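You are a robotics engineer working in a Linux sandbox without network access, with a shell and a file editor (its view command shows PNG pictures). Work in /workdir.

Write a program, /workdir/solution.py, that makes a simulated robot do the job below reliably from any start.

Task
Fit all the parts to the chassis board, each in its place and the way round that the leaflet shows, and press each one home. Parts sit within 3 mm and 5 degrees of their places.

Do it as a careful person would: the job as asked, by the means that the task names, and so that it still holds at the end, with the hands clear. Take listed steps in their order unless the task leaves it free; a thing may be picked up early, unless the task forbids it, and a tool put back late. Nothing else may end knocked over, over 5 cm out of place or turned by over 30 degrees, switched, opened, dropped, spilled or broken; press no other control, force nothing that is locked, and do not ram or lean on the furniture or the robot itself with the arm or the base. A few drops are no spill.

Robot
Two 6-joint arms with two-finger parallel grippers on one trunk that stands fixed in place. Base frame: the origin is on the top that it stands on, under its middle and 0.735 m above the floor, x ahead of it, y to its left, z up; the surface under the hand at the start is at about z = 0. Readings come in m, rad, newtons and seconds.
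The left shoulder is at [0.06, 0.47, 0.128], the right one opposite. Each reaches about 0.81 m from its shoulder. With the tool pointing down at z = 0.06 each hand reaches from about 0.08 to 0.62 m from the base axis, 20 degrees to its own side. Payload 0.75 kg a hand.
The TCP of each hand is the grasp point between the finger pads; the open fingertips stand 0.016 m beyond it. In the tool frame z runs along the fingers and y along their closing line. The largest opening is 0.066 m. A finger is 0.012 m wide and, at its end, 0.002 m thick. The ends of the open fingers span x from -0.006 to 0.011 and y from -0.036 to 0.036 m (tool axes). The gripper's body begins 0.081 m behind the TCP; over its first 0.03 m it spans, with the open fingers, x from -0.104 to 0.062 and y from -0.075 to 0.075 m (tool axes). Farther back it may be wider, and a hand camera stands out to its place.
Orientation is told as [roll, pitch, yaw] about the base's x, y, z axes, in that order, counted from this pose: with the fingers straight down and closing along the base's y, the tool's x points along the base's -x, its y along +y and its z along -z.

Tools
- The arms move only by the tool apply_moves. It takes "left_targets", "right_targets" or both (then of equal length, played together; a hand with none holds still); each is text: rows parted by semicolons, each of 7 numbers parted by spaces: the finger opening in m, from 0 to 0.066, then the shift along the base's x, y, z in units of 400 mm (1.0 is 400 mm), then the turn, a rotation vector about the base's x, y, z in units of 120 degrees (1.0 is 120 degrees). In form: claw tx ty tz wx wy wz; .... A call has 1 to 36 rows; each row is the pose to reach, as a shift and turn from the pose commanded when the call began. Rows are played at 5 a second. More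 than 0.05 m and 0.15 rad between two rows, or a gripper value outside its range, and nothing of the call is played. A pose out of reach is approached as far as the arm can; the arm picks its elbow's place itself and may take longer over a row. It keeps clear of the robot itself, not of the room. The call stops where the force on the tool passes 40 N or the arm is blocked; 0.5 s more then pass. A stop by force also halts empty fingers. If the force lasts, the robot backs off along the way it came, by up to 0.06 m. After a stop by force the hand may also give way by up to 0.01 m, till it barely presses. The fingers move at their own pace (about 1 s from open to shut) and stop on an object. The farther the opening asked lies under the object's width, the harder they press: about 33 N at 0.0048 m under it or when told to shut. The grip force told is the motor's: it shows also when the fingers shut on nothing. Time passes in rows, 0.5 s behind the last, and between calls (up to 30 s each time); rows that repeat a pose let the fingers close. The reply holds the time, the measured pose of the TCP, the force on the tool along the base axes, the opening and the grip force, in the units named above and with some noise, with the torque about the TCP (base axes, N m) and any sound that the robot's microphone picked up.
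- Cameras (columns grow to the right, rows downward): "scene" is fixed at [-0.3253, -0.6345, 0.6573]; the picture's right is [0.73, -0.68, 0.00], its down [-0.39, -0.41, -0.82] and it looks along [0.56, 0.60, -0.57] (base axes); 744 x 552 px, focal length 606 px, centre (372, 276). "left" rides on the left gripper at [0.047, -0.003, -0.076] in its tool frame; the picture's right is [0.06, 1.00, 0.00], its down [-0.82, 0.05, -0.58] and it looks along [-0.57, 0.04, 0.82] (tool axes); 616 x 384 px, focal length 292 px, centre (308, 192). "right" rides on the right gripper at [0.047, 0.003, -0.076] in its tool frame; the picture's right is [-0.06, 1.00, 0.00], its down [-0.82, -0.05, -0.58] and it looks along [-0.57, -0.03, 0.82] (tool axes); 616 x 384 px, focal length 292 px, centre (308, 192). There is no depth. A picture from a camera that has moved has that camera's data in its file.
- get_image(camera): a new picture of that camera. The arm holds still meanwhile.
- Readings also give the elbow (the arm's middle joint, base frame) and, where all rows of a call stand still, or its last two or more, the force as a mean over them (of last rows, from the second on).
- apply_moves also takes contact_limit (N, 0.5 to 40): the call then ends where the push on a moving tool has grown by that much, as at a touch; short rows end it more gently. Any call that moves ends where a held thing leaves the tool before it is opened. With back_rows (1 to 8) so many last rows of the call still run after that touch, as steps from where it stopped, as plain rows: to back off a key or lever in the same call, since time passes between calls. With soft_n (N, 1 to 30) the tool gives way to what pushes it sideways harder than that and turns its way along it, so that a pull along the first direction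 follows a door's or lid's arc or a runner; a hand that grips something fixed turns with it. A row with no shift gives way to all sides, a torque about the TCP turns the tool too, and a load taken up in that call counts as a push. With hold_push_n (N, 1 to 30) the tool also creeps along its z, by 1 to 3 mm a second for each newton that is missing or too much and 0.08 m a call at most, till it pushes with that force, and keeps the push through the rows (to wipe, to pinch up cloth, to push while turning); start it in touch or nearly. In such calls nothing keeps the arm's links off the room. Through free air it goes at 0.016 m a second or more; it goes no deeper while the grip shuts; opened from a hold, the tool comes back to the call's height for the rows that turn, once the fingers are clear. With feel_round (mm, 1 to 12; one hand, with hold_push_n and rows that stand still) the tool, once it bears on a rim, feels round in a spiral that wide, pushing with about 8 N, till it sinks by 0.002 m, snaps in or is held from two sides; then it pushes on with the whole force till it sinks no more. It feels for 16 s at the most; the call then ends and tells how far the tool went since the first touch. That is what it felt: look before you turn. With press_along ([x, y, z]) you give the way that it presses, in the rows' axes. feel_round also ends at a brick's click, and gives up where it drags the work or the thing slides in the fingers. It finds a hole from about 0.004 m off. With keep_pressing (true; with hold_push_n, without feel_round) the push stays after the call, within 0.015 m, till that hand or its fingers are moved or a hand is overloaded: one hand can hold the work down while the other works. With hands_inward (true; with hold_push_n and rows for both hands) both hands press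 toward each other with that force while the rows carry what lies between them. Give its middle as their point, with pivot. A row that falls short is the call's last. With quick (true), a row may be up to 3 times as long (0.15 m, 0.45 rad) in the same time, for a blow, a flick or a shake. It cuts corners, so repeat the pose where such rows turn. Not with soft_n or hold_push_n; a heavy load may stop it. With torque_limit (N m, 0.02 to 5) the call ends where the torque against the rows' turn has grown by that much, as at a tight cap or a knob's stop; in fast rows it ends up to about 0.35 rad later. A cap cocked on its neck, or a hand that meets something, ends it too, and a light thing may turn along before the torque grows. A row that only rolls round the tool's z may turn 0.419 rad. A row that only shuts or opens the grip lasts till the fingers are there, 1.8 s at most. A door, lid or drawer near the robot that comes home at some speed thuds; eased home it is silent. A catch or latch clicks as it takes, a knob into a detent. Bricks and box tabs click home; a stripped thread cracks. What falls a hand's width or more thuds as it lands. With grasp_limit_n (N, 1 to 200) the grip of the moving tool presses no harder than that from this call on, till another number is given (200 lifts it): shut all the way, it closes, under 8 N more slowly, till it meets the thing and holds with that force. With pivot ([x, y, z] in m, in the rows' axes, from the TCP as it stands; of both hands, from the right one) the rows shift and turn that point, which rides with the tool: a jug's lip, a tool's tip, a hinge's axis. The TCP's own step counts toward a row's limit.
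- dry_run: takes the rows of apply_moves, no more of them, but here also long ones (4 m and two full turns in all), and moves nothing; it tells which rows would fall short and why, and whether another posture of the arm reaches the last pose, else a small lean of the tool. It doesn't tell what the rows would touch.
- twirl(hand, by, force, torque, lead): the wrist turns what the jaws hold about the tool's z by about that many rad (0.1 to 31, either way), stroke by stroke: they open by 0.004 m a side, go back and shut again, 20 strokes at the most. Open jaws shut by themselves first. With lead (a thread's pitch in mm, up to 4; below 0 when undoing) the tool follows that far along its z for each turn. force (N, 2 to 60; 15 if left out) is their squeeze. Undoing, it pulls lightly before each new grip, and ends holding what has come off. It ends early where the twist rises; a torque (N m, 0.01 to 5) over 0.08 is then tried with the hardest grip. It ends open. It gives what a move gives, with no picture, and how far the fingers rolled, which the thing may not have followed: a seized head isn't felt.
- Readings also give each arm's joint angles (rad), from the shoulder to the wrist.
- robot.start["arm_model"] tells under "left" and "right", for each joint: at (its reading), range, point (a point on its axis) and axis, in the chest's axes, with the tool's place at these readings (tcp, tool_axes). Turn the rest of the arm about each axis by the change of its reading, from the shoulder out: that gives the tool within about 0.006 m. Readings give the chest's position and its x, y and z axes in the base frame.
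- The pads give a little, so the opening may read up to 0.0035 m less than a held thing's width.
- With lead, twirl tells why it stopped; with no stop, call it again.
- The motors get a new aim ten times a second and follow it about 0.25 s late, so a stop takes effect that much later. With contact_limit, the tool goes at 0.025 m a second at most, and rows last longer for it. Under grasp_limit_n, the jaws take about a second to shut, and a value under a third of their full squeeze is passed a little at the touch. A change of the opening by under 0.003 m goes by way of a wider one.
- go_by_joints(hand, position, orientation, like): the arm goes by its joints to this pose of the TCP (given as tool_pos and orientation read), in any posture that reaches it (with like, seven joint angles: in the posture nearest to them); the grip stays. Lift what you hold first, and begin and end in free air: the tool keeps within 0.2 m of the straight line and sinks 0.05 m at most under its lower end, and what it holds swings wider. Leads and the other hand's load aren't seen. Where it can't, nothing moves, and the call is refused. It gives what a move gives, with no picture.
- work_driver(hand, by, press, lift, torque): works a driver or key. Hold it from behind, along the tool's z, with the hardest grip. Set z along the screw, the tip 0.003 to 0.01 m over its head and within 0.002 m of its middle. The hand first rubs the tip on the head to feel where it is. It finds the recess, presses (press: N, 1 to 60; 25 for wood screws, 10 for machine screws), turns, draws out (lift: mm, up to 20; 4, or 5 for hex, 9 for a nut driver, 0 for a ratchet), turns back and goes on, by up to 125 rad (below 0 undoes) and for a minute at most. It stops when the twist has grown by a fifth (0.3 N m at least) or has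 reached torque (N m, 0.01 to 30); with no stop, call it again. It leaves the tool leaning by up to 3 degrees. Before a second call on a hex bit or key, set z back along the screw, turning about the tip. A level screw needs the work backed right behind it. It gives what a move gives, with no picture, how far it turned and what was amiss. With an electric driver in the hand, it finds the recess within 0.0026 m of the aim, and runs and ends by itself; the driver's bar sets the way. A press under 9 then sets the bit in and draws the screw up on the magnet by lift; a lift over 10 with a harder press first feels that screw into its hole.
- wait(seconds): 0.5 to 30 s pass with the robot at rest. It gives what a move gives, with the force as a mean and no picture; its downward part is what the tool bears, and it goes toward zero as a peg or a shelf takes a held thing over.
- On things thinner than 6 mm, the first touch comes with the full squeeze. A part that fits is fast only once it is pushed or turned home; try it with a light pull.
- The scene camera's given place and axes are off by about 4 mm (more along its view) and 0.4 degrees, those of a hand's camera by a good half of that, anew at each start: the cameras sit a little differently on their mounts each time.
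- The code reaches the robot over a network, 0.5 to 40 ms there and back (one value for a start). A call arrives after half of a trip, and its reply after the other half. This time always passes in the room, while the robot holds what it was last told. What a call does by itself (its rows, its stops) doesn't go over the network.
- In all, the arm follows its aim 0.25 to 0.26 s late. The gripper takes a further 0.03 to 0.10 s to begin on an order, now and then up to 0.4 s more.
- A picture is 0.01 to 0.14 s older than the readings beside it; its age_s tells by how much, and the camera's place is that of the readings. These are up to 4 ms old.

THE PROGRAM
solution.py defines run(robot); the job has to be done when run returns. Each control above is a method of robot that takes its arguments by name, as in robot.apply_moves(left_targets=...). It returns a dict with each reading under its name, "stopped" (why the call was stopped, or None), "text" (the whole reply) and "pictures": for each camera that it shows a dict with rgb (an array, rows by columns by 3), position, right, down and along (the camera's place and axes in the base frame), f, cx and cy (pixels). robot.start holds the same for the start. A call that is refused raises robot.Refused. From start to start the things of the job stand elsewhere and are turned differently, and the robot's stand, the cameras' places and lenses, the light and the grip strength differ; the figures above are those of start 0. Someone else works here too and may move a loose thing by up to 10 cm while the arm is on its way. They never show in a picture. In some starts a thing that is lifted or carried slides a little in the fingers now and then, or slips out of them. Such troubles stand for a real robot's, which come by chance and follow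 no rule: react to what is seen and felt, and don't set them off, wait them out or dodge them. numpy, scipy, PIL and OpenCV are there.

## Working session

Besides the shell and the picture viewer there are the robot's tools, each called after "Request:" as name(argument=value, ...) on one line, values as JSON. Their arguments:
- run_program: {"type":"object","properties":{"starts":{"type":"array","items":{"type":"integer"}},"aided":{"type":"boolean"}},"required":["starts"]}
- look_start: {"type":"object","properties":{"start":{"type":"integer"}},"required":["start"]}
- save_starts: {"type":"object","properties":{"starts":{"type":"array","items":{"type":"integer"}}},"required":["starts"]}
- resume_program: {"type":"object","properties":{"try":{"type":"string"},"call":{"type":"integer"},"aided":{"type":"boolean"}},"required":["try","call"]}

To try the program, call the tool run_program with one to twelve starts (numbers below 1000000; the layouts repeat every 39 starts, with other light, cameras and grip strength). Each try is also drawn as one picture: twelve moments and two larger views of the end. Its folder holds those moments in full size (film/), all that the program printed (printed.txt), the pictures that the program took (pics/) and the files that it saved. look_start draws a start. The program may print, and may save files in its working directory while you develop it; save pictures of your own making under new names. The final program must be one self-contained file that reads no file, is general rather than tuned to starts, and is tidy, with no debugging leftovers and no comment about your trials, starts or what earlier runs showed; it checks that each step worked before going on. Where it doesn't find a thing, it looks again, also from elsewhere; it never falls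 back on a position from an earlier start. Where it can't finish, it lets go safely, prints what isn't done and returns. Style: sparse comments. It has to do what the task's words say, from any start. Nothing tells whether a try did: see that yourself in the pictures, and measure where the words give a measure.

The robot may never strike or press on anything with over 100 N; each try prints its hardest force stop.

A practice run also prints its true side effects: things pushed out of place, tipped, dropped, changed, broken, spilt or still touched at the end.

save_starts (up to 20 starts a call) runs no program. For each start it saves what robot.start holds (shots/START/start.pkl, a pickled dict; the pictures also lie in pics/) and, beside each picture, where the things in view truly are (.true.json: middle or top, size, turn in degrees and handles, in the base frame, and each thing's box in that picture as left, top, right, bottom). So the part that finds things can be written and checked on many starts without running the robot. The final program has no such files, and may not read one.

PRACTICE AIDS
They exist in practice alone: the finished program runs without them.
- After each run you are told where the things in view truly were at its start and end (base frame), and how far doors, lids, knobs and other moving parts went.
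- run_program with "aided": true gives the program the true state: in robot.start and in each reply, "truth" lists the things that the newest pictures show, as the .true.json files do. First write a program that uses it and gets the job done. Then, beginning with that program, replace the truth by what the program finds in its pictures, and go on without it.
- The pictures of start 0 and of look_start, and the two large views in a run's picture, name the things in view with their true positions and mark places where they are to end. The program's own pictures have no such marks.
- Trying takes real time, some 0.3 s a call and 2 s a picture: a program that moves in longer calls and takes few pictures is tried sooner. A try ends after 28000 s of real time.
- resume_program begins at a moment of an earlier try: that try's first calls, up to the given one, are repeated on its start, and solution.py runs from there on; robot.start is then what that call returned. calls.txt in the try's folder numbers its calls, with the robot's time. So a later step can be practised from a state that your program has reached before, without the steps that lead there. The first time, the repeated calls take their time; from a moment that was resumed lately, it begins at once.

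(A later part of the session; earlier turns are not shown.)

```bash
cd /workdir && cat src/70_steps.py src/75_seating.py src/80_job.py
```

```text
# ---------------------------------------------------------------- handling a part

FIRM = 1e-6


def grasp(bench, arm, part, T, grip, width, spare):
    """Brings the fingers round the part, after a last look at it, and shuts them."""
    tool, arm.opening = T @ inv(grip), min(OPEN, width + spare)
    bench.reach(arm, arm.joints_for(bench.stand_off(arm, tool, -tool[:3, 2])))
    bench.glide(arm, tool @ shift(-0.028 * UP))
    view = bench.shoot(arm).view(bench.scenery(part), FIRM)
    seen = refine(part, T, [view], (6, 4, 3, 2, 1.5, 1), spread(0.0007, 0.01))
    found, most = evidence(part, seen, view)
    moved = norm(at(seen, part.centre) - at(T, part.centre))
    note('pic', tag='pre', part=part.name, T=seen, cam=view.camera)
    dbg('pre', (at(seen, part.centre) - at(T, part.centre)) / MM, np.degrees(angle_between(seen, T)), 'share', found / most, most)
    if found < (0.12 if part in bench.loose else -0.1) * most or moved > 0.005:
        bench.glide(arm, bench.stand_off(arm, tool, -tool[:3, 2]))
        raise Setback('it is no longer where it was')
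    arrived = bench.settle(arm, seen @ inv(grip), 0.9 * MM)
    if arrived:
        bench.set_opening(arm, 0)
    dbg('width', arm.width / MM, 'for', width / MM)
    if not (arrived and max(EMPTY, width - 0.005) < arm.width < width + 0.004):
        bench.failed_grips[part].append(grip)
        draw_back(bench, arm, max(width, arm.width * arrived), [(part, seen)])
        raise Setback('the fingers did not get hold of it')
    arm.part, arm.grip = part, inv(arm.tool) @ seen


def draw_back(bench, arm, width, things):
    """Opens the fingers and takes the hand away, in the manner that keeps it farthest from everything."""
    things = things + bench.obstacles(arm)

    def room(choice):
        tools = shift(np.arange(0, 0.04, 0.005)[:, None] * choice[1]) @ arm.tool
        gaps = hand_gaps(tools, np.full(len(tools), choice[0]), things).clip(-1, 0.004)
        return gaps.min() + 0.2 * gaps.mean() - (joint_room(arm.joints_for(tools)).min() < 0)

    opening, way = max(itertools.product(width + np.array([5, 7, 10, 14]) * MM, (-arm.tool[:3, 2], UP)), key=room)
    arm.part = None
    bench.set_opening(arm, opening)
    bench.glide(arm, bench.stand_off(arm, arm.tool, way), learn=0)


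def foam_support(bench, arm):
    """How well the hand's camera sees the foam lie on the mat."""
    view = bench.shoot(arm).view(bench.scenery() + arm.load(), FIRM)
    return edge_support(FOAM, refine(FOAM, bench.mat, [view], (4, 3, 2, 1.5), spread(0.0005, 0.002)), [view])[0]


def draw_pins(bench, arm):
    """Lifts an upright part a little; tells whether the foam stayed down."""
    start, before = arm.tool, foam_support(bench, arm)
    bench.glide(arm, shift(0.016 * UP) @ start, 0.002, 0)
    after = foam_support(bench, arm)
    dbg('foam', before, after)
    if after > 0.6 * before:
        return True
    bench.glide(arm, start, 0.002, 0)
    return False


def pick_up(bench, part, arm, grip, width, spare):
    bench.park(bench.other(arm))
    seen = bench.loose[part]
    grasp(bench, arm, part, seen.T, grip, width, spare)
    bench.sureness[part] = bench.loose.pop(part).lead
    pricked = part.pinned and FOAM.distance(apply(inv(bench.mat) @ seen.T, part.corners)).min() < -0.003
    if pricked and not draw_pins(bench, arm):
        bench.loose[part] = seen
        draw_back(bench, arm, arm.width + MM, [])
        raise Impasse('it sticks in the foam')
    bench.glide(arm, bench.stand_off(arm, arm.tool, UP), 0.005)


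def inspect(bench, arm):
    """Turns the held part in front of the other hand's camera and measures how it sits in the fingers."""
    viewer, part = bench.other(arm), arm.part
    spot, axis, line = np.array([(0.25, -0.03, 0.16), unit((0, -0.75, -0.65)), unit((-0.3, -0.85, 0.44))]) * (1, arm.side, 1)
    tool = pose(facing(axis, 0.0), spot - at(arm.grip, part.centre)[2] * axis)
    q, (x, y, _) = arm.joints_for(tool), line @ tool[:3, :3]
    rolls = (q[5] + np.arctan2(y, x) + np.radians([40, 140, 220, 320]) + np.pi) % (2 * np.pi) - np.pi
    postures = [np.r_[q[:5], roll] for roll in sorted(rolls.clip(-2.9, 2.9), reverse=bool(arm.q[5] > 0))]
    swept = [thing for T in tool @ pose(turn(2, np.arange(16) * np.pi / 8))
             for thing in hand(T, arm.width) + [(part, T @ arm.grip)]]
    bench.make_room(arm, postures)
    bench.reach(arm, postures[0])
    viewer.opening = OPEN
    stances = viewer.joints_to_look(spot + np.arange(0.125, 0.22, 0.005)[:, None] * line, -line, np.pi / 2)
    bench.reach(viewer, stances[np.argmax(viewer.room(stances, swept) > 0.018)])
    views = []
    for q in postures:
        if views and bench.follow(arm, [arm.q, q]):
            raise Setback('the arm was stopped')
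        views.append(bench.shoot(viewer, viewer.squint).view(bench.scenery(), 0.7 * MM).seen_from(arm.tool))
    own = bench.shoot(arm).view(bench.scenery(), 0.2 * MM).seen_from(arm.tool)
    views.append(own)

    def favour(grip):
        gaps = [part.distance(apply(inv(grip) @ T, model.cloud(0.002))).min() for model, T in fingers(pose(), arm.width)]
        misfit = np.maximum(abs(np.array(gaps) / MM + 0.5) - 1.5, 0).sum()
        return 0.5 * min(bench.sureness[part], 1) * (pose_gap(part, grip, arm.grip) < 0.7) - 0.2 * min(misfit, 4)

    grip, share, lead = recognise(part, views, at(arm.grip, part.centre), 0.012, [arm.grip], favour)
    if share < 0.4 or pose_gap(part, grip, arm.grip) > 0.5:
        for centre in (PAD, at(grip, part.centre)):
            grip, share, lead = recognise(part, views, centre, 0.02, [arm.grip, grip], favour)
    grip, _, shifts = fit_edges(part, grip, views, (1.5, 1, 1), spread(0.01, 0.3))
    viewer.squint = viewer.squint @ shift(0.5 * shifts[:-1].mean(0) * (share > 0.35))
    note('inspect', part=part.name, T=grip, cams=[v.camera for v in views])
    dbg('inspect', arm.name, (at(grip, part.centre) - at(arm.grip, part.centre)) / MM, np.degrees(log6(grip @ inv(arm.grip))[3:]), 'share', share, 'lead', lead, 'squint', viewer.squint[:3, 3] / MM, 'rest', shifts[:-1].std(0) / MM)
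    if share < 0.2:
        put_down(bench, arm)
        raise Setback('it cannot be made out in the fingers')
    arm.grip, bench.sureness[part] = grip, lead
    return own


def meeting_pose(bench, giver, grip):
    """A pose of the held part at which the other hand can come and take it with this grip."""
    taker, n = bench.other(giver), 20000
    R = Rotation.random(n, bench.rng).as_matrix()
    centres = bench.rng.uniform((0.2, -0.12, 0.13), (0.38, 0.12, 0.28), (n, 3))
    poses = pose(R, centres - R @ giver.part.centre)
    costs, postures = 4 * centres[:, 2], {}
    for arm, held in ((giver, giver.grip), (taker, grip)):
        postures[arm] = q = arm.joints_for(poses @ inv(held))
        room = np.minimum(joint_room(q), joint_room(arm.joints_for(poses @ inv(held) @ shift(-0.06 * UP))))
        costs += np.where(room > 0.04, 5 * np.maximum(0.25 - room, 0), np.inf)
        costs += 0.2 * q[:, 3] ** 2 + 0.01 * abs((q - arm.q) / JOINT_STEP).max(1)
    order, things = np.argsort(costs)[:min(200, np.isfinite(costs).sum())], bench.scenery() + bench.bounds()
    for k in order:
        q, other = postures[giver][[k]], postures[taker][[k]]
        if min(giver.room(q, things + taker.links(other[0])), taker.room(other, things + giver.links(q[0]))) > 0.024:
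            dbg('meeting', centres[k], q, other)
            return poses[k]
    raise Setback('the hands cannot meet')


def hand_over(bench, giver, grip, width):
    taker = bench.other(giver)
    q = giver.joints_for(meeting_pose(bench, giver, grip) @ inv(giver.grip))
    bench.make_room(giver, [q])
    bench.reach(giver, q)
    T = giver.tool @ giver.grip
    spares = np.array([14, 11, 8]) * MM
    gaps = hand_gaps(np.array([T @ inv(grip)] * 3), width + spares, hand(giver.tool, giver.width + 0.002))
    grasp(bench, taker, giver.part, T, grip, width, spares[gaps.clip(-1, 0.003).argmax()])
    draw_back(bench, giver, giver.width + MM, [])


def put_down(bench, arm):
    """Lays the held part on a free, level place."""
    part, n = arm.part, 3000
    bench.park(bench.other(arm))
    R = facing(unit(bench.rng.normal(-UP, 0.5, (n, 3))), bench.rng.uniform(0, 2 * np.pi, n)) @ arm.grip[:3, :3]
    spots = bench.rng.uniform((0.2, 0.18, 0), (0.5, 0.56, 0), (n, 3)) * (1, arm.side, 1)
    ring = spots[:, None] + (part.radius + 0.015) * np.r_[turn(2, np.arange(8) * np.pi / 4)[..., 0], [0 * UP]]
    ground = bench.ground(ring)
    rise = -((part.corners - part.centre) @ R[:, 2].T).min(0)
    tools = pose(R, spots + (ground.max(1) + rise + MM)[:, None] * UP - R @ part.centre) @ inv(arm.grip)
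    costs = reach_cost(arm, tools) + tools[:, 2, 2] + 150 * rise + 1000 * np.ptp(ground, axis=1) + 5 * norm(spots - (0.33, 0.3 * arm.side, 0))
    for other in bench.loose.values():
        costs += 300 * np.maximum(part.radius + other.part.radius + 0.025 - norm((spots - other.centre)[:, :2]), 0)
    order = np.argsort(costs)[:300]
    costs = costs[order] + tightness(hand_gaps(tools[order], np.full(300, arm.width + 0.008), bench.obstacles(arm), 0.01))
    tool = tools[order[costs.argmin()]]
    bench.reach(arm, arm.joints_for(bench.stand_off(arm, tool, UP)))
    bench.glide(arm, tool, 0.004, 0)
    bench.loose[part] = Sighting(part, arm.tool @ arm.grip, CONVINCING, 0)
    draw_back(bench, arm, arm.width + MM, [])


# ---------------------------------------------------------------- setting a part in

PIN_TIP = -0.006 * UP
SLIDES = shift(np.concatenate([[0 * UP]] + [r * turn(1, np.arange(8) * np.pi / 4)[..., 0] for r in (0.0025, 0.005)]))


class Seating:
    """A hand with a part over its seat. Places are those of the part, in the seat's frame."""

    def __init__(self, bench, arm, seat):
        self.bench, self.arm, self.seat, self.since = bench, arm, seat, len(bench.sounds)

    def tool_for(self, height):
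        return self.seat @ shift(height * UP) @ inv(self.arm.grip)

    @property
    def place(self):
        return at(inv(self.seat) @ self.arm.tool @ self.arm.grip, PIN_TIP) - PIN_TIP

    @property
    def snapped(self):
        heard = ' '.join(self.bench.sounds[self.since:])
        return heard.rfind('snap') > heard.rfind('pop')

    def land(self):
        """Sets the part down; tells whether it got as low as it should."""
        self.bench.settle(self.arm, self.tool_for(0.0105), 0.8 * MM, at(self.arm.grip, PIN_TIP))
        self.bench.glide(self.arm, self.tool_for(0.004), 0.002, 0)
        dbg('peck', self.place / MM, self.arm.force[2])
        return self.place[2] < 0.009

    def feel_round(self, force, width):
        arm = self.arm
        self.bench.send(arm, [arm.commanded_joints] * 2, hold_push_n=force, feel_round=width, press_along=[0, 0, -1])
        dbg('rub feel', self.place / MM, arm.force[2])
        arm.command, arm.command_known = arm.reading, False

    def press(self):
        """Presses on while the part is in its holes and stays upright."""
        arm, start = self.arm, self.place
        self.bench.restate(arm)
        for force in (8, 13, 17):
            if self.snapped or self.place[2] > 0.0058 or norm((self.place - start)[:2]) > 0.0025:
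                break
            goal = shift(-0.003 * UP) @ arm.tool
            if self.bench.trace(arm, [goal] * 2, arm.strain(-force * UP, arm.grip[:3, 3]))[0]:
                break
            dbg('press', force, self.place / MM, arm.force[2])
        self.bench.relax(arm)


def slide_since(before, now, part, grip):
    """How far the held part has moved between two views of the hand's own camera."""
    old = refine(part, grip, [before], (3, 2, 1.5, 1), spread(0.001, 0.03))
    fits = [refine(part, T, [now], (4, 3, 2, 1.5, 1), spread(0.001, 0.03)) for T in SLIDES @ grip]
    slides = np.array([norm(apply(T, part.corners) - apply(old, part.corners)).max() for T in fits])
    found, most = np.transpose([evidence(part, T, now) for T in fits])
    dbg('slides', slides[0] / MM, found[0] / most[0], slides[found.argmax()] / MM, found.max() / most[0])
    return slides[np.argmax(found / most[0] - 15 * slides)]


def hover(bench, arm, seat, before):
    """Brings the part over its seat; returns the seat as the hand's camera sees it from there."""
    bench.glide(arm, shift(0.018 * UP) @ seat @ inv(arm.grip))
    shot = bench.shoot(arm)
    slid = slide_since(before, shot.view(bench.scenery(), FIRM).seen_from(arm.tool), arm.part, arm.grip)
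    view = shot.view(bench.scenery() + arm.load(), FIRM)
    board = refine(PRINT, bench.chassis, [view], (6, 4, 3, 2, 1.5, 1), spread(0.0007, 0.003))
    share, length = edge_support(PRINT, board, [view])
    note('pic', tag='hover', part=arm.part.name, T=arm.tool @ arm.grip, cam=view.camera)
    dbg('hover slid', slid / MM, 'seat', log6(inv(seat) @ board @ inv(bench.chassis) @ seat) / MM, share, length)
    if slid > 0.003:
        raise Setback('it has slid in the fingers')
    if length < 300:
        return seat
    if share < 0.45:
        bench.board_in_doubt = True
        raise Setback('the board is not as it was')
    return board @ inv(bench.chassis) @ seat


def insert(bench, arm, seat, before):
    part = arm.part
    bench.park(bench.other(arm))
    bench.reach(arm, arm.joints_for(bench.stand_off(arm, seat @ inv(arm.grip), UP)))
    try:
        for force, width in ((12, 3), (15, 4)):
            seating = Seating(bench, arm, hover(bench, arm, seat, before))
            if not seating.land():
                break
            if not seating.snapped:
                seating.feel_round(force, width)
            if not seating.snapped:
                seating.press()
            if seating.snapped:
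                bench.fitted.append(part)
                draw_back(bench, arm, arm.width + MM, [])
                return
        raise Setback('it would not go home')
    except Setback:
        bench.failed_grips[part].append(arm.grip)
        bench.glide(arm, bench.stand_off(arm, arm.tool, UP), 0.004, 0)
        raise


# ---------------------------------------------------------------- the job

def plan_for(bench, part):
    return Plan(bench.arms, part, bench.chassis, bench.scenery(part) + bench.bounds(), bench.failed_grips[part])


def take(bench, part, shift_others=True):
    """Picks the part up or, if no hand can get at it, moves a neighbour out of the way."""
    locate(bench, part)
    plan, seen = plan_for(bench, part), bench.loose[part]
    if is_home(bench, part, seen.T):
        bench.fitted.append(bench.loose.pop(part).part)
        return
    choice = plan.pick(seen.T, plan.things)
    if choice:
        pick_up(bench, part, *choice)
        return
    neighbours = sorted(bench.loose.values(), key=lambda other: norm(other.centre - seen.centre))[1:4]
    for other in neighbours * shift_others:
        if plan.pick(seen.T, [thing for thing in plan.things if thing[0] is not other.part]):
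            take(bench, other.part, False)
            empty_hands(bench)
            return
    raise Impasse('no hand can get at it')


def carry_on(bench, arm):
    """Does the next thing for a part that is in the hand."""
    own_view, plan = inspect(bench, arm), plan_for(bench, arm.part)
    held = Grips([arm.grip], [arm.width + MM], [plan.grips.cost_like(arm.grip)])
    costs = plan.seating(arm, held)[:, 0]
    _, _, k = plan.onward(arm, held, np.zeros(1), min(40, costs.min() - 1))
    dbg('held cost', held.costs, 'seat', costs, 'pad', at(inv(arm.grip), PAD) / MM, 'up', arm.grip[:3, 2], 'pass', k)
    if k is not None:
        hand_over(bench, arm, plan.grips.poses[k], plan.grips.widths[k])
    elif costs.min() < np.inf:
        insert(bench, arm, plan.seats[costs.argmin()], own_view)
    else:
        put_down(bench, arm)


def empty_hands(bench, but=None):
    for arm in bench.arms:
        if arm.part and arm.part is not but:
            put_down(bench, arm)


def is_home(bench, part, T):
    seats = [bench.chassis @ part.seat @ twin for twin in (pose(), HALF_TURN)[:1 + part.symmetric]]
    return any(norm(at(T, part.centre) - at(seat, part.centre)) < 0.002 and angle_between(T, seat) < 0.2 for seat in seats)


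def check_board(bench):
    """Finds the board anew; a fitted part that does not look right counts as loose until it is seen to be home."""
    targets = apply(bench.chassis, np.array([(x, y, 0.02) for x in (-0.07, 0.06) for y in (-0.055, 0.045)]))
    shots = [look_at(bench, target, 0.15, lambda lines: lines @ (-0.6, 0, 2), 0.04) for target in targets]
    shots = list(filter(None, shots))
    if not shots:
        raise Setback('no camera can get at the board')
    views = [shot.view(bench.scenery()) for shot in shots]
    fits = [refine(PRINT, bench.chassis, views, (18, 12, 8, 5, 3, 2, 1.5)[k:], ON_TABLE) for k in (0, 2, 4)]
    best = max(fits, key=lambda T: edge_support(PRINT, T, views)[0])
    dbg('board', log6(inv(bench.chassis) @ best) / MM, edge_support(PRINT, bench.chassis, views), edge_support(PRINT, best, views))
    if edge_support(PRINT, best, views)[0] > edge_support(PRINT, bench.chassis, views)[0] + 0.1:
        bench.chassis = best
    for part in list(bench.fitted):
        views, seat = [shot.view(bench.scenery(part)) for shot in shots], bench.chassis @ part.seat
        (T, found, most), twin = (assess(part, start, views, (3, 2, 1.5, 1)) for start in (seat, seat @ HALF_TURN))
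        dbg('check', part.name, log6(about(-part.centre, inv(seat) @ T)) / MM, found / most, twin[1] / most)
        if found < PLAUSIBLE * most or not is_home(bench, part, twin[0] if twin[1] > found + 0.05 * most else T):
            bench.fitted.remove(part)
            bench.loose[part] = Sighting(part, seat, CONVINCING, 0)
    bench.board_in_doubt = False


def fit(bench, part):
    for _ in range(14):
        try:
            if bench.board_in_doubt:
                check_board(bench)
            if part in bench.fitted:
                return
            empty_hands(bench, part)
            holder = next((arm for arm in bench.arms if arm.part), None)
            if holder:
                carry_on(bench, holder)
            else:
                dbg('=====', part.name)
                take(bench, part)
        except (Setback, bench.robot.Refused) as setback:
            print(f'{part.name}: {setback}')
            dbg('SETBACK', setback)
            if isinstance(setback, Impasse):
                return


def assemble(bench):
    find_bearings(bench)
    note('cal', e=[a.errors for a in bench.arms], ch=bench.chassis, mat=bench.mat, leaflet=bench.leaflet)
    clear_up(bench, scan(bench, near_mat(bench, 0.12)), PARTS)
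    note('survey', loose={p.name: (s.T, s.share, s.lead) for p, s in bench.loose.items()})
    for step in STEPS:
        for part in step * 2:
            fit(bench, part)
    bench.board_in_doubt = True
    for part in PARTS:
        fit(bench, part)


def stand_back(bench):
    for arm in bench.arms * 2:
        bench.park(arm)


def run(robot):
    bench = Bench(robot)
    for stage in (assemble, empty_hands, stand_back):
        try:
            stage(bench)
        except (Setback, robot.Refused) as setback:
            print(setback)
    missing = [part.name for part in PARTS if part not in bench.fitted]
    print('Not fitted: ' + ', '.join(missing) if missing else 'All parts are fitted.')
```

```bash
cd /workdir && cat src/55_grips.py src/65_survey.py
```

```text
# ---------------------------------------------------------------- ways to hold a part

PAD = np.array([1.75, 0, 11]) * MM
CLOSING_FRAMES = [*turn(2, np.arange(12) * np.pi / 12), turn(0, np.pi / 2)]
HAND_FLIP = about(PAD, HALF_TURN)
PASSING = 2.5
SPARES = ((0.014, 0), (0.006, 1.5))


class Grips:
    """Poses of a part in the tool's frame, each with the width held and a cost."""

    def __init__(self, poses, widths, costs):
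        self.poses, self.widths, self.costs = np.array(poses), np.array(widths), np.array(costs, float)

    def __getitem__(self, k):
        return Grips(self.poses[k], self.widths[k], self.costs[k])

    def __len__(self):
        return len(self.costs)

    def apart(self, grip):
        return norm(at(inv(self.poses), PAD) - at(inv(grip), PAD)) / 0.004 + angle_between(self.poses, grip) / 0.3

    def cost_like(self, grip):
        """The cost of a measured grip, judged by the known ones near it."""
        return (self.costs + np.maximum(self.apart(grip) - 1, 0) ** 2).min()

    def shunning(self, failed):
        nearness = [np.exp(-(self.apart(flip @ grip) / 2.5) ** 2) for grip in failed for flip in (pose(), HAND_FLIP)]
        return Grips(self.poses, self.widths, self.costs + 1.5 * sum(nearness))

    def varied(self, costs, count):
        """Indices of cheap grips that differ from each other."""
        tools, costs, chosen = inv(self.poses), np.array(costs), []
        pads = at(tools, PAD)
        while len(chosen) < count and costs.min(initial=np.inf) < np.inf:
            k = costs.argmin()
            chosen.append(k)
            costs += 1.5 * np.exp(-(angle_between(tools, tools[k]) / 0.4) ** 2 - (norm(pads - pads[k]) / 0.008) ** 2)
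            costs[k] = np.inf
        return np.array(chosen, int)


def reliefs(part, axes):
    """How far the part stands out toward each finger, in mm on a grid of 1 mm, and where both sides are level."""
    line = np.arange(-int(part.radius / MM) - 3, int(part.radius / MM) + 4) * MM
    grid = part.body_centre + line[:, None, None] * axes[:, 2] + line[:, None] * axes[:, 0]
    maps = []
    for out in (axes[:, 1], -axes[:, 1]):
        depth = np.min([solid.hit(grid.reshape(-1, 3) + 0.1 * out, -out) for solid in part.solids], 0)
        relief = np.float32(100 - np.minimum(depth, 0.2) / MM).reshape(len(line), -1)
        maps.append(cv2.morphologyEx(relief, cv2.MORPH_CLOSE, np.ones((5, 5))))
    return grid, np.array(maps), (np.hypot(*np.gradient(maps, axis=(1, 2))) < 0.2).all(0) & (maps[0] > -99)


def pad_contact(maps, level):
    """For each place of the pads, where they come to rest and how much of them bears."""
    z, x = np.mgrid[-50:51, -50:51]
    finger = (z <= 6) & (abs(x) <= 8 - 0.28 * z)
    rest = np.array([np.max([cv2.dilate(relief, np.uint8(finger & (z > back))) - recess
                             for back, recess in ((-18, 0), (-35, 1), (-50, 3))], 0) for relief in maps])
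    share, weights = 0, {-4: 0.1, -2: 0.25, 0: 0.3, 2: 0.25, 4: 0.1}
    for i, j in itertools.product(weights, weights):
        share += weights[i] * weights[j] * (np.roll(np.where(level, maps, -999), (i, j), (1, 2)) > rest - 0.6).all(0)
    return rest, cv2.blur(share, (3, 3))


@lru_cache(None)
def grips_of(part):
    frames = [frame for frame in CLOSING_FRAMES if reliefs(part, frame)[2].sum() > 20]
    rows = []
    for frame, angle in itertools.product(frames, np.arange(24) * np.pi / 12):
        axes = frame @ turn(1, angle)
        grid, maps, level = reliefs(part, axes)
        rest, share = pad_contact(maps, level)
        good = (share > 0.33) & (rest.sum(0) < 56)
        centres = grid[good] + (rest[0] - rest[1])[good, None] / 2 * MM * axes[:, 1]
        widths, away = rest.sum(0)[good] * MM, norm(grid[good] - part.body_centre)
        snags = sum(cv2.dilate(side, np.ones((size, size))) > side + 2 for side in rest for size in (3, 5, 7))[good]
        costs = 0.2 / share[good] ** 2 + (away / 0.025) ** 2 + 60 * np.maximum(widths - 0.042, 0) + 0.25 * snags
        spacing = max(2.1, np.sqrt(good.sum() * len(frames) / 60)) * MM
        while costs.min(initial=np.inf) < np.inf:
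            k = costs.argmin()
            grip = shift(PAD) @ inv(pose(axes, centres[k]))
            rows += [(G, widths[k], costs[k]) for G in (grip, HAND_FLIP @ grip)]
            costs[norm(centres - centres[k]) < spacing] = np.inf
    return Grips(*zip(*rows))


def hand_gaps(tools, openings, things, spacing=0.005):
    """The room that the hand has in each pose, beyond a margin that grows from its fingertips back."""
    margins = 0.06 * (0.016 - hand_points(spacing)[0][:, 2])
    return np.concatenate([[]] + [
        clearance(apply(tools[k:k + 200], hand_cloud(openings[k:k + 200], spacing)), things, 0.02, margins)
        for k in range(0, len(tools), 200)])


def tightness(gaps):
    return np.where(gaps > 0.2 * MM, (np.maximum(2.5 - gaps / MM, 0) / 1.3) ** 2, np.inf)


def reach_cost(arm, tools):
    ways = (tools, tools @ shift(-0.035 * UP), shift(0.035 * UP) @ tools)
    room = np.min([joint_room(arm.joints_for(T)) for T in ways], 0)
    return np.where(room > 0.04, 5 * np.maximum(0.25 - room, 0), np.inf)


def placed_costs(arm, grips, T, costs, spare, things):
    """Adds to the costs what it takes to have each grip on the part at T, with the fingers open by spare."""
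    tools = T @ inv(grips.poses)
    costs = costs + reach_cost(arm, tools)
    k = np.flatnonzero(costs < np.inf)
    k = k[hand_gaps(tools[k], grips.widths[k] + spare, things, 0.02) > 0]
    k = k[np.argsort(costs[k])[:500]]
    result = np.full(len(grips), np.inf)
    if len(k):
        upper, (fore, fore_pose) = arm.links(arm.joints_for(tools[k]))
        bulk = apply(tools[k], PALM.cloud(0.024)), apply(tools[k] @ shift(-0.035 * UP), PALM.cloud(0.024))
        bulk = np.concatenate(bulk, 1)
        room = np.min([clearance(apply(fore_pose, fore.cloud(0.04)), things), clearance(bulk, FIXTURES),
                       clearance(apply(inv(upper[1]), bulk), [(upper[0], pose())])], 0)
        k = k[room > 0.02]
        result[k] = costs[k] + tightness(hand_gaps(tools[k], grips.widths[k] + spare, things))
    return result


def pick_costs(arm, grips, T, spare, things):
    upward = grips.poses[:, :3, :3] @ T[2, :3]
    costs = grips.costs + 1.5 * (1 + upward[:, 2]) + 3 * upward[:, 1] ** 2
    return placed_costs(arm, grips, T, np.where(upward[:, 2] < 0, costs, np.inf), spare, things)


def seat_costs(arm, part, grips, seat, things):
    """Pressing is safest with an upright hand that holds the part low, over its middle and across its pins."""
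    pads, upward = at(inv(grips.poses), PAD), grips.poses[:, :3, 2]
    costs = (1.5 * grips.costs + 9 * (1 + upward[:, 2]) + (norm(pads[:, :2]) / (0.25 * part.radius)) ** 2
             + (pads[:, 2] / 0.04) ** 2 + 0.7 * abs(grips.poses[:, 1, 0]) * part.pinned)
    fingertips = pads[:, 2] - abs(upward) @ (0.0053, 0.002, 0.005) - abs(upward[:, 1]) * grips.widths / 2
    costs += tightness(fingertips - 0.5 * MM)
    return placed_costs(arm, grips, seat, np.where(upward[:, 2] < -0.4, costs, np.inf), 0.004, things)


def passing_costs(givers, takers, limits):
    """For each pair of grips, what it costs to have both on the part at once; dearer ones than limits are left out."""
    costs = np.full((len(givers), len(takers)), np.inf)
    for row, grip, width, limit in zip(costs, givers.poses, givers.widths, limits + 0 * costs.clip(0, 1)):
        tools, giver = grip @ inv(takers.poses), hand(pose(), width + 0.005)
        least = PASSING + 2 * np.maximum(tools[:, 2, 2] + 0.3, 0)
        k = np.flatnonzero((tools[:, 2, 2] < 0.3) & (least < limit))
        k = k[hand_gaps(tools[k], takers.widths[k] + 0.008, giver, 0.02) > 0]
        row[k] = least[k] + tightness(hand_gaps(tools[k], takers.widths[k] + 0.008, giver))
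    return costs


class Plan:
    """Weighs the ways in which a part can go from hand to hand and into its seat."""

    def __init__(self, arms, part, chassis, things, failed=()):
        self.arms, self.part, self.things, self.grips = arms, part, things, grips_of(part).shunning(failed)
        self.seats = [chassis @ part.seat @ twin for twin in (pose(), HALF_TURN)[:1 + part.symmetric]]
        self.final = {arm: self.seating(arm, self.grips).min(0) for arm in arms}

    def seating(self, arm, grips):
        return np.array([seat_costs(arm, self.part, grips, seat, self.things) for seat in self.seats])

    def onward(self, arm, held, spent, limit):
        """The cheapest way under limit from one of the held grips: cost, which one, and the taker's grip."""
        best = limit, None, None
        other = self.arms[arm is self.arms[0]]
        takers = self.grips.varied(self.final[other], 70)
        ahead = self.final[other][takers]
        for passes in (1, 2):
            if passes == 2:
                last = self.grips.varied(self.final[arm], 30)
                slack = best[0] - spent.min(initial=np.inf) - PASSING - self.final[arm][last]
                takers = self.grips.varied(self.grips.costs, 250 if (slack > PASSING).any() else 0)
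                ahead = self.grips.costs[takers, None]
                ahead = ahead + passing_costs(self.grips[last], self.grips[takers], (slack - ahead).T).T + self.final[arm][last]
                ahead = ahead.min(1, initial=np.inf)
            known = spent[:, None] + ahead
            total = known + passing_costs(held, self.grips[takers], best[0] - known)
            if total.min(initial=np.inf) < best[0]:
                i, j = np.unravel_index(total.argmin(), total.shape)
                best = total[i, j], i, takers[j]
        return best

    def pick(self, T, things):
        """The cheapest way to take the part from T: arm, grip, width and the fingers' spare opening; or None."""
        best, options = (40, None, None, None), []
        for arm in self.arms:
            costs = np.array([pick_costs(arm, self.grips, T, spare, things) + extra for spare, extra in SPARES])
            options.append((arm, costs.min(0), costs.argmin(0)))
        for arm, costs, spares in options:
            k = (costs + self.final[arm]).argmin()
            if costs[k] + self.final[arm][k] < best[0]:
                best = costs[k] + self.final[arm][k], arm, k, SPARES[spares[k]][0]
        for arm, costs, spares in sorted(options, key=lambda option: option[1].min()):
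            first = self.grips.varied(costs, 50)
            cost, i, _ = self.onward(arm, self.grips[first], costs[first], best[0])
            if i is not None:
                best = cost, arm, first[i], SPARES[spares[first[i]]][0]
        _, arm, k, spare = best
        dbg('pick', arm and arm.name, best[0], 'pad', arm and at(inv(self.grips.poses[k]), PAD) / MM, 'spare', spare and spare / MM)
        return arm and (arm, self.grips.poses[k], self.grips.widths[k], spare)


# ---------------------------------------------------------------- finding the parts

VOXEL = 3 * MM
VOXELS = np.stack(np.mgrid[-13:14, -13:14, 0:17], -1) * VOXEL
PLAUSIBLE, CONVINCING = 0.27, 0.48


def around(point, radius):
    return norm((FLOOR - point)[..., :2]) < radius


def near_mat(bench, margin):
    return MAT.distance(apply(inv(bench.mat), FLOOR.reshape(-1, 3))).reshape(FLOOR.shape[:2]) < margin


class Chart:
    """Shows, from above, where pictures have something that the known things do not explain."""

    def __init__(self, bench, region):
        height = bench.ground(FLOOR)
        self.bench, self.points, self.layers = bench, FLOOR + (height + 5 * MM)[..., None] * UP, []
        self.interest = (region & (abs(height) < BOARD_HEIGHT + 0.005)) * bench.interest
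        self.interest *= LEAFLET.distance(apply(inv(bench.leaflet), FLOOR.reshape(-1, 3) + 0.012 * UP)).reshape(height.shape) > 0

    def add(self, view):
        local = apply(inv(view.camera), self.points)
        weight = np.float32(view.sees(local) / dot(local, local))
        self.layers.append((view.camera[:3, 3], weight, sample(view.oddness, pixels(local))))
        return weight

    def oddest(self):
        total, weights = 0, 4 + 0 * self.interest
        bodies = [apply(T, model.corners) for model, T in self.bench.scenery() if isinstance(model, Part)]
        for eye, weight, oddness in self.layers:
            weight = weight.copy()
            for corners in bodies:
                cast = eye + (corners - eye) * (corners[:, 2].min() - eye[2]) / (corners - eye)[:, 2:].clip(-9, -0.01)
                cv2.fillConvexPoly(weight, cv2.convexHull(np.int32(np.rint((cast - FLOOR[0, 0])[:, 1::-1] / CELL))), 0)
            weight = cv2.erode(weight, np.ones((3, 3)))
            total, weights = total + weight * oddness, weights + weight
        odd = cv2.GaussianBlur(total / weights * (self.interest > 0), (0, 0), 1.3)
        rims = np.max([cv2.morphologyEx(odd, cv2.MORPH_OPEN, np.ones(shape)) for shape in ((33, 1), (1, 33))], 0)
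        odd = (odd - rims) * self.interest
        return odd.max(), self.points.reshape(-1, 3)[odd.argmax()]


def look_at(bench, target, distance, preference, size):
    """A picture of the target by a hand that keeps above whatever may lie about, or None."""
    for arm in sorted((arm for arm in bench.arms if not arm.part), key=lambda arm: -arm.side * target[1]):
        bench.park(bench.other(arm))
        if arm.room(arm.q[None], [UNSURVEYED]) < 0.012:
            bench.park(arm)
        arm.opening, bench.keep_out = OPEN, [UNSURVEYED]
        there = bench.aim(arm, target, distance, preference, size)
        bench.keep_out = []
        if there:
            return bench.shoot(arm)
    return None


def close_ups(bench, target, size):
    def preference(lines):
        had = [unit(shot.camera[:3, 3] - target) for shot in shots]
        return lines[:, 2] - sum(2 * np.exp(-(norm(lines - line) / 0.7) ** 2) for line in had)

    shots = []
    for _ in range(3):
        shots += filter(None, [look_at(bench, target, 0.115 + 0.6 * size, preference, size)])
    return shots


def scan(bench, region):
    chart = Chart(bench, region)
    need = np.float32(chart.interest > 0)
    for side in (-1, 1):
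        while True:
            urge = cv2.GaussianBlur(need, (0, 0), 0.04 / CELL) * (side * FLOOR[..., 1] > 0) * (need > 0)
            if urge.max() < 0.13:
                break
            target = chart.points.reshape(-1, 3)[urge.argmax()]
            shot = look_at(bench, target, 0.21, lambda lines: 2 * lines[:, 2], 0.05)
            need *= ~around(target, 0.04)
            if shot:
                need = np.maximum(need - chart.add(shot.view(bench.scenery())) / 18, 0)
            dbg('scan', target, urge.max(), bool(shot))
    return chart


def likely_places(parts, views, spot):
    """Each part with the place near the spot where its colours show best, the best first."""
    points = spot + VOXELS
    local = [apply(inv(view.camera), points) for view in views]
    seen = np.array([view.sees(p) for view, p in zip(views, local)])
    seen = seen / (seen.sum(0) + 0.3)
    tints, background, oddness = [np.array([sample(getattr(view, name), pixels(p)) for view, p in zip(views, local)])
                                  for name in ('tints', 'background', 'oddness')]
    fits = [likelihood(tints, m) for m in range(len(MATERIALS))]
    ranking = []
    for part in parts:
        _, area, material = part.faces
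        shares = np.bincount(material, norm(area)) / norm(area).sum()
        own = sum(np.sqrt(shares[m]) * (fits[m] + 0.1 * (m in SHINY) * fits[0]) for m in np.unique(material))
        votes = np.minimum(np.log(own / (background + 0.1 * sum(fits)) + 0.1), 1.5) + 1
        density = (oddness * seen).sum(0) ** 2 * (votes * seen).sum(0)
        density = ndimage.gaussian_filter(density, 0.4 * part.radius / VOXEL, mode='constant')
        density *= np.exp(-0.5 * (norm(VOXELS[..., :2]) / 0.04) ** 2)
        ranking.append((density.max() * part.radius, part, points.reshape(-1, 3)[density.argmax()]))
    return [row[1:] for row in sorted(ranking, key=lambda row: -row[0])]


class Sighting:
    def __init__(self, part, T, share, lead):
        self.part, self.T, self.share, self.lead = part, T, share, lead
        size = part.high - part.low
        self.score, self.centre = (share - 0.2) * np.sqrt(size @ np.roll(size, 1)), at(T, part.centre)
        self.body = apply(T, part.cloud(0.004)[part.cloud(0.004)[:, 2] >= 0])

    def overlaps(self, other):
        return any((a.part.distance(apply(inv(a.T), b.body)) < 1.5 * MM).mean() > 0.3
                   for a, b in ((self, other), (other, self)))


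def is_found(bench, part):
    return part in bench.loose and bench.loose[part].share >= CONVINCING


def sight(bench, views, spot):
    sightings = []
    for rank, (part, centre) in enumerate(likely_places([p for p in PARTS if p not in bench.fitted], views, spot)):
        if rank < (3 if is_found(bench, part) else 6 if any(s.share > CONVINCING for s in sightings) else 12):
            sightings.append(Sighting(part, *recognise(part, views, centre, 0.016)))
    dbg('   sight', [(s.part.name, round(float(s.share), 2)) for s in sightings])
    return [s for s in sightings if s.share > PLAUSIBLE and clearance(s.body, bench.furniture()) > -0.004]


def believe(bench, sightings):
    """Takes the best sightings that agree with each other for the truth."""
    bench.loose = {}
    for sighting in sorted(sightings, key=lambda s: -s.score):
        if sighting.part not in bench.loose and not any(map(sighting.overlaps, bench.loose.values())):
            bench.loose[sighting.part] = sighting


def clear_up(bench, chart, wanted=()):
    """Takes close-ups of the chart's odd places, of faint ones too while a wanted part is missing."""
    sightings, doubted, misses = list(bench.loose.values()), [], 0
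    while misses < 7:
        strength, spot = chart.oddest()
        again = doubted.pop() if doubted else None
        if again:
            sightings, spot = [s for s in sightings if not s.overlaps(again)], again.centre - 0.012 * UP
            believe(bench, sightings)
        elif strength < (0.6 if all(is_found(bench, part) for part in wanted) else 0.15):
            break
        chart.interest *= np.where(around(spot, 0.018), 0.3, 1)
        views = [shot.view(bench.scenery()) for shot in close_ups(bench, spot + 0.008 * UP, 0.025)]
        note('examine', spot=spot, strength=strength, count=len(views))
        dbg('examine', spot / MM, strength, 'again' * bool(again))
        new = sight(bench, views, spot) if len(views) > 1 else []
        best = max(new, key=lambda s: s.score, default=None)
        rival = best and bench.loose.get(best.part)
        if rival and not again and not rival.overlaps(best) and best.share > 0.8 * rival.share > 0.8 * CONVINCING:
            doubted.append(rival)
        sightings += new
        believe(bench, sightings)
        if not any(s in new and s.share > 0.4 for s in bench.loose.values()):
            misses += 1
            bench.interest *= np.where(around(spot, 0.018), 0.6, 1)
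        for view in views:
            chart.add(view)


def locate(bench, part):
    """Makes sure of the part's pose and of what lies round it; searches for it if it is not there."""
    regions = [0.15, near_mat(bench, 0.12), near_mat(bench, 0.3)]
    while True:
        if part in bench.loose:
            old = bench.loose[part]
            views = [shot.view(bench.scenery(part)) for shot in close_ups(bench, old.centre, part.radius)]
            if not views:
                raise Setback('no camera can get at it')
            bench.loose[part] = new = Sighting(part, *recognise(part, views, old.centre, 0.014, [old.T]))
            bench.last_seen[part] = old.centre
            note('pic', tag='loc', part=part.name, T=new.T, cam=views[-1].camera)
            dbg('LOCATED', part.name, new.centre / MM, 'moved', (new.centre - old.centre) / MM, 'up', new.T[:3, 2], 'share', new.share, 'lead', new.lead)
            if new.share > max(PLAUSIBLE, 0.6 * old.share):
                chart = Chart(bench, around(new.centre, 0.09))
                for view in views:
                    chart.add(view)
                clear_up(bench, chart)
                if part in bench.loose:
                    return
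            bench.loose.pop(part, None)
        if not regions:
            raise Setback('it is nowhere to be seen')
        region = regions.pop(0)
        if not np.isscalar(region) or part in bench.last_seen:
            clear_up(bench, scan(bench, around(bench.last_seen[part], region) if np.isscalar(region) else region), [part])
```

```bash
cd /workdir && cat src/40_furniture.py src/27_room.py; cat dev/wrap.py build.py; ls runs | tail -15; df -h . | tail -1
```

```text
# ---------------------------------------------------------------- chassis, mat and leaflet

CELL = 4 * MM
FLOOR = np.stack(np.meshgrid(np.arange(0, 0.7, CELL), np.arange(-0.7, 0.7, CELL), 0, indexing='ij'), -1)[:, :, 0]
ON_TABLE = (0.01, 0.01, 1e-5, 1e-5, 1e-5, 0.05)


def looks_like(view, name):
    rivals = sum(likelihood(view.tints, MATERIALS.index(m)) for m in ('unknown', 'wood', 'mat'))
    return cv2.medianBlur(np.uint8(likelihood(view.tints, MATERIALS.index(name)) > rivals), 5)


def from_above(view, image, height):
    points = apply(inv(view.camera), FLOOR + height * UP)
    return sample(np.float32(image), pixels(points)) * view.sees(points)


def match_plan(plan, model, values, yaws, height):
    """For each yaw, the place where the model's footprint best covers the plan, and how well."""
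    n = int(model.radius / CELL) + 3
    found = []
    for yaw in yaws:
        stamp = np.zeros((2 * n + 1, 2 * n + 1), np.float32)
        for solid in model.solids:
            corners = np.int32(np.rint((solid.corners @ turn(2, yaw).T)[:, 1::-1] / CELL)) + n
            cv2.fillConvexPoly(stamp, cv2.convexHull(corners), values.get(MATERIALS[solid.material], 0))
        fit = cv2.filter2D(plan, -1, stamp, borderType=cv2.BORDER_CONSTANT)
        found.append((fit.max(), pose(turn(2, yaw), FLOOR.reshape(-1, 3)[fit.argmax()] + height * UP)))
    return [T for _, T in sorted(found, key=lambda pair: -pair[0])]


def find_chassis(view, guess=None):
    """The chassis as this one picture shows it, with the covariance, or None."""
    mask = looks_like(view, 'pcb')
    plain = copy.copy(view)
    plain.rgb = cv2.GaussianBlur(np.float32(np.dstack([mask] * 3)) * 150 + 50, (0, 0), 1)
    if guess is None:
        guess = match_plan(from_above(view, 2.0 * mask - 1, BOARD_HEIGHT), OUTLINE, {'silk': 1, 'hole': -2},
                           np.arange(0, 2 * np.pi, 0.1), BOARD_HEIGHT)[0]
    for start, lift in itertools.product((guess, guess @ about(OUTLINE.centre, HALF_TURN)), (0, 0.02, -0.02)):
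        T = refine(OUTLINE, shift(lift * UP) @ start, [plain], (30, 20, 14, 10, 7, 5, 4), spread(0.02, 0.07))
        T, covariance, _ = fit_edges(PRINT, T, [view], (5, 4, 3, 2, 1.5, 1.5), spread(0.02, 0.07))
        share, length = edge_support(PRINT, T, [view])
        if share > 0.6 and length > 1200:
            return T, covariance
    return None


def find_mat(views):
    plan = np.sign(sum(from_above(v, 2.0 * looks_like(v, 'foam') - 1, MAT.high[2]) for v in views))
    T = match_plan(plan, MAT, {'foam': 1}, np.arange(-0.3, 0.31, 0.02) - np.pi / 2, 0)[0]
    return refine(MAT, T, views, (8, 5, 3, 2, 1.5), ON_TABLE)


def find_leaflet(mat, views):
    fits = [refine(LEAFLET, mat @ shift((0, y, 0)), views, (8, 6, 4, 3, 2, 1.5), ON_TABLE) for y in (0.155, 0.165, 0.175)]
    return max(fits, key=lambda T: np.prod(edge_support(LEAFLET, T, views)))


def finger(side):
    """Cross sections along the tool's z; y counts from the pad."""
    cuts = ((16, -3.5, 7, 0, 2), (-2, -8.5, 12, 0, 10), (-30, -18, 18, 3.5, 22), (-48, -24, 27, 5.5, 26), (-70, -20, 20, 6, 28))
    rings = [[(x, side * y, z) for x in (x0, x1) for y in (y0, y1)] for z, x0, x1, y0, y1 in cuts]
    return Model([Solid('robot', a + b) for a, b in zip(rings, rings[1:])], 2.5 * MM)


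FINGERS = {side: finger(side) for side in (-1, 1)}
PALM = Model([box('robot', (-22, 20), 77, (-100, -70)), box('robot', (-38, 31), 32, (-100, -84)),
              box('robot', (-38, 22), 25, (-200, -100)), box('robot', (-112, -38), 24, (-144, -88))], 8 * MM)
CAMERA_BODY = Model([box('robot', (31, 60), 14, (-94, -71))], 4 * MM)
LINKS = [Model([box('robot', (-65, 35), 45, (-30, 335))], 12 * MM), Model([box('robot', 32, 42, (-30, 330))], 12 * MM)]
FIXTURES = [(Model([cylinder('robot', 2, (60, y), 111, (0, 85)), cylinder('robot', 2, (60, y), 78, (85, 150))]), pose())
            for y in (-470, 470)] + [(Model([cylinder('robot', 2, (0, 0), 58, (0, 700))]), pose())]
BACK = (Model([box('unknown', (-400, -20), 1000, (-50, 900))]), pose())
TABLE = Model([box('wood', 650, (-420, 380), (-20, 0))])
BEYOND_TABLE = [Model([box('unknown', x, y, (-50, 900))])
                for x, y in (((-1000, -665), (-150, 700)), ((665, 1000), (-150, 700)), (1000, (375, 700)))]
POCKETS = ((-350, 92, 12, 4), (-210, 92, 4, 23), (-350, 10, 17, 7.5), (-280, 10, 17, 2), (-210, 10, 7, 2),
           (-280, -72, 14, 2), (-210, -72, 13, 2), (280, 92, 10, 2), (350, 92, 15, 2), (280, 10, 7, 2),
           (350, 10, 7, 2), (210, -72, 25, 7.5), (280, -72, 13, 2), (350, -72, 8.5, 2),
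           (-280, 92, 23, 3.5), (-350, -72, 23, 3.5), (210, 92, 23, 3.5), (210, 10, 23, 3.5))
MAT = Model([*[box('pocket', (x - a, x + a), (y - b, y + b), (24, 24.1)) for x, y, a, b in POCKETS],
             box('mat', 400, 150, (11.8, 12)), box('ply', 400, 150, (0, 11.8)),
             box('foam', (-386, -174), (-110, 130), (12, 24)), box('foam', (174, 386), (-110, 130), (12, 24))], 6 * MM)
FOAM = Model([solid for solid in MAT.solids if MATERIALS[solid.material] in ('foam', 'pocket')], 4 * MM)
LEAFLET = Model([Solid('paper', [(x, y, z) for x in (-205, 205) for y, z in ((0, 0), (153.5, 266), (200, 0))])], 6 * MM)
SOCKETS = ((-100, 74, 24, 4.7), (-36, 74, 24, 4.7), (28, 74, 24, 4.7), (92, 74, 24, 4.7), (104, 8, 6, 24),
           (48, -30, 26, 8.2), (84, -72, 18, 8.2), (-62, -74, 13.2, 5.2))
CHASSIS = Model([box('pcb', (-137, 129), 100, (-1.6, 0)),
                 box('rail', (-147, -137), 105, (-27, 4), 1), box('rail', (129, 139), 105, (-27, 4), 1),
                 box('rail', (-137, 129), (-103, -96), (-27, -9), 1), box('rail', (-137, 129), (96, 103), (-27, -9), 1),
                 *[box('black', (x - a, x + a), (y - b, y + b), (0, 6)) for x, y, a, b in SOCKETS]], 4 * MM)


def printed_marks(part):
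    (x0, y0, _), (x1, y1, _) = at(part.seat, part.low) / MM - 1.3, at(part.seat, part.high) / MM + 1.3
    marks = [box('silk', (x - 0.5, x + 0.5), (y0, y1), (0, 0.05)) for x in (x0, x1)]
    marks += [box('silk', (x0, x1), (y - 0.5, y + 0.5), (0, 0.05)) for y in (y0, y1)]
    for solid in part.solids:
        if MATERIALS[solid.material] == 'pin':
            centre = at(part.seat, solid.corners.mean(0))[:2] / MM
            marks += [cylinder('silk', 2, centre, 2.7, (0, 0.05)), cylinder('hole', 2, centre, 1.3, (0.05, 0.1))]
    return marks


PRINT = Model([CHASSIS.solids[0], *[mark for part in PARTS for mark in printed_marks(part)]], 3 * MM)
OUTLINE = Model([box('silk', (-137, 129), 100, (-0.1, 0)),
                 *[box('hole', (x - a, x + a), (y - b, y + b), (3, 3.1)) for x, y, a, b in SOCKETS]], 5 * MM)
BOARD_HEIGHT = 0.039


import pickle, time, traceback, sys
np.set_printoptions(precision=2, suppress=True, linewidth=200)
LOG = []
def note(kind, **kw): LOG.append(('note', kind, kw))
def ncall(): return sum(e[0] != 'note' for e in LOG) - 1
DBG = open('dbg.txt', 'w')
def dbg(*a): print('[%d]' % ncall(), *[round(float(x), 2) if isinstance(x, float) else x for x in a], file=DBG, flush=True)
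class Rec:
    def __init__(s, r): s.r = r; s.start = r.start; s.Refused = r.Refused; LOG.append(('start', {}, s.pack(r.start))); s.spent = 0
    def pack(s, rep):
        rep = dict(rep); rep['pictures'] = {k: {**p, 'rgb': cv2.imencode('.webp', np.asarray(p['rgb']), [cv2.IMWRITE_WEBP_QUALITY, 101])[1] if 0 else cv2.imencode('.png', np.asarray(p['rgb']))[1]} for k, p in rep.get('pictures', {}).items()}; return rep
    def __getattr__(s, n):
        def f(**kw):
            t = time.time(); rep = getattr(s.r, n)(**kw); s.spent += time.time() - t; LOG.append((n, kw, s.pack(rep))); s.last = rep
            odd = {k: v for k, v in rep.items() if not k.startswith(('left_', 'right_', 'chest', 'left joints', 'right joints', 'stops so', 'stopped in')) and k not in ('text', 'truth', 'pictures', 't') and v}
            if odd: dbg('   reply', odd)
            return rep
        return f
_run = run
def run(robot):
    t = time.time(); r = Rec(robot)
    try: _run(r)
    except Exception: traceback.print_exc(file=sys.stdout)
    finally:
        pickle.dump(LOG, open('log.pkl', 'wb'))
        print('real %.0f in calls %.0f, calls %d pics %d sim %.0f' % (time.time() - t, r.spent, ncall(), sum(e[0] == 'get_image' for e in LOG), max(e[2].get('t', 0) for e in LOG)))
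import glob,sys
s=''.join(open(f).read() for f in sorted(glob.glob('/workdir/src/*.py')))
if sys.argv[1:]==['final']: s=''.join(l for l in s.splitlines(True) if not l.lstrip().startswith(('dbg(','note(')))
else: s+=''.join(open(f).read() for f in sys.argv[1:])+open('/workdir/dev/wrap.py').read()
compile(s,'solution.py','exec'); open('/workdir/solution.py','w').write(s); print(len(s.splitlines()),'lines')
013_start5
013_start7
014_start14
014_start16
014_start24
015_start10
015_start13
015_start17
015_start18
015_start22
015_start23
015_start25
015_start28
015_start4
015_start6
/dev/vda        252G   14G   68G  17% /
```

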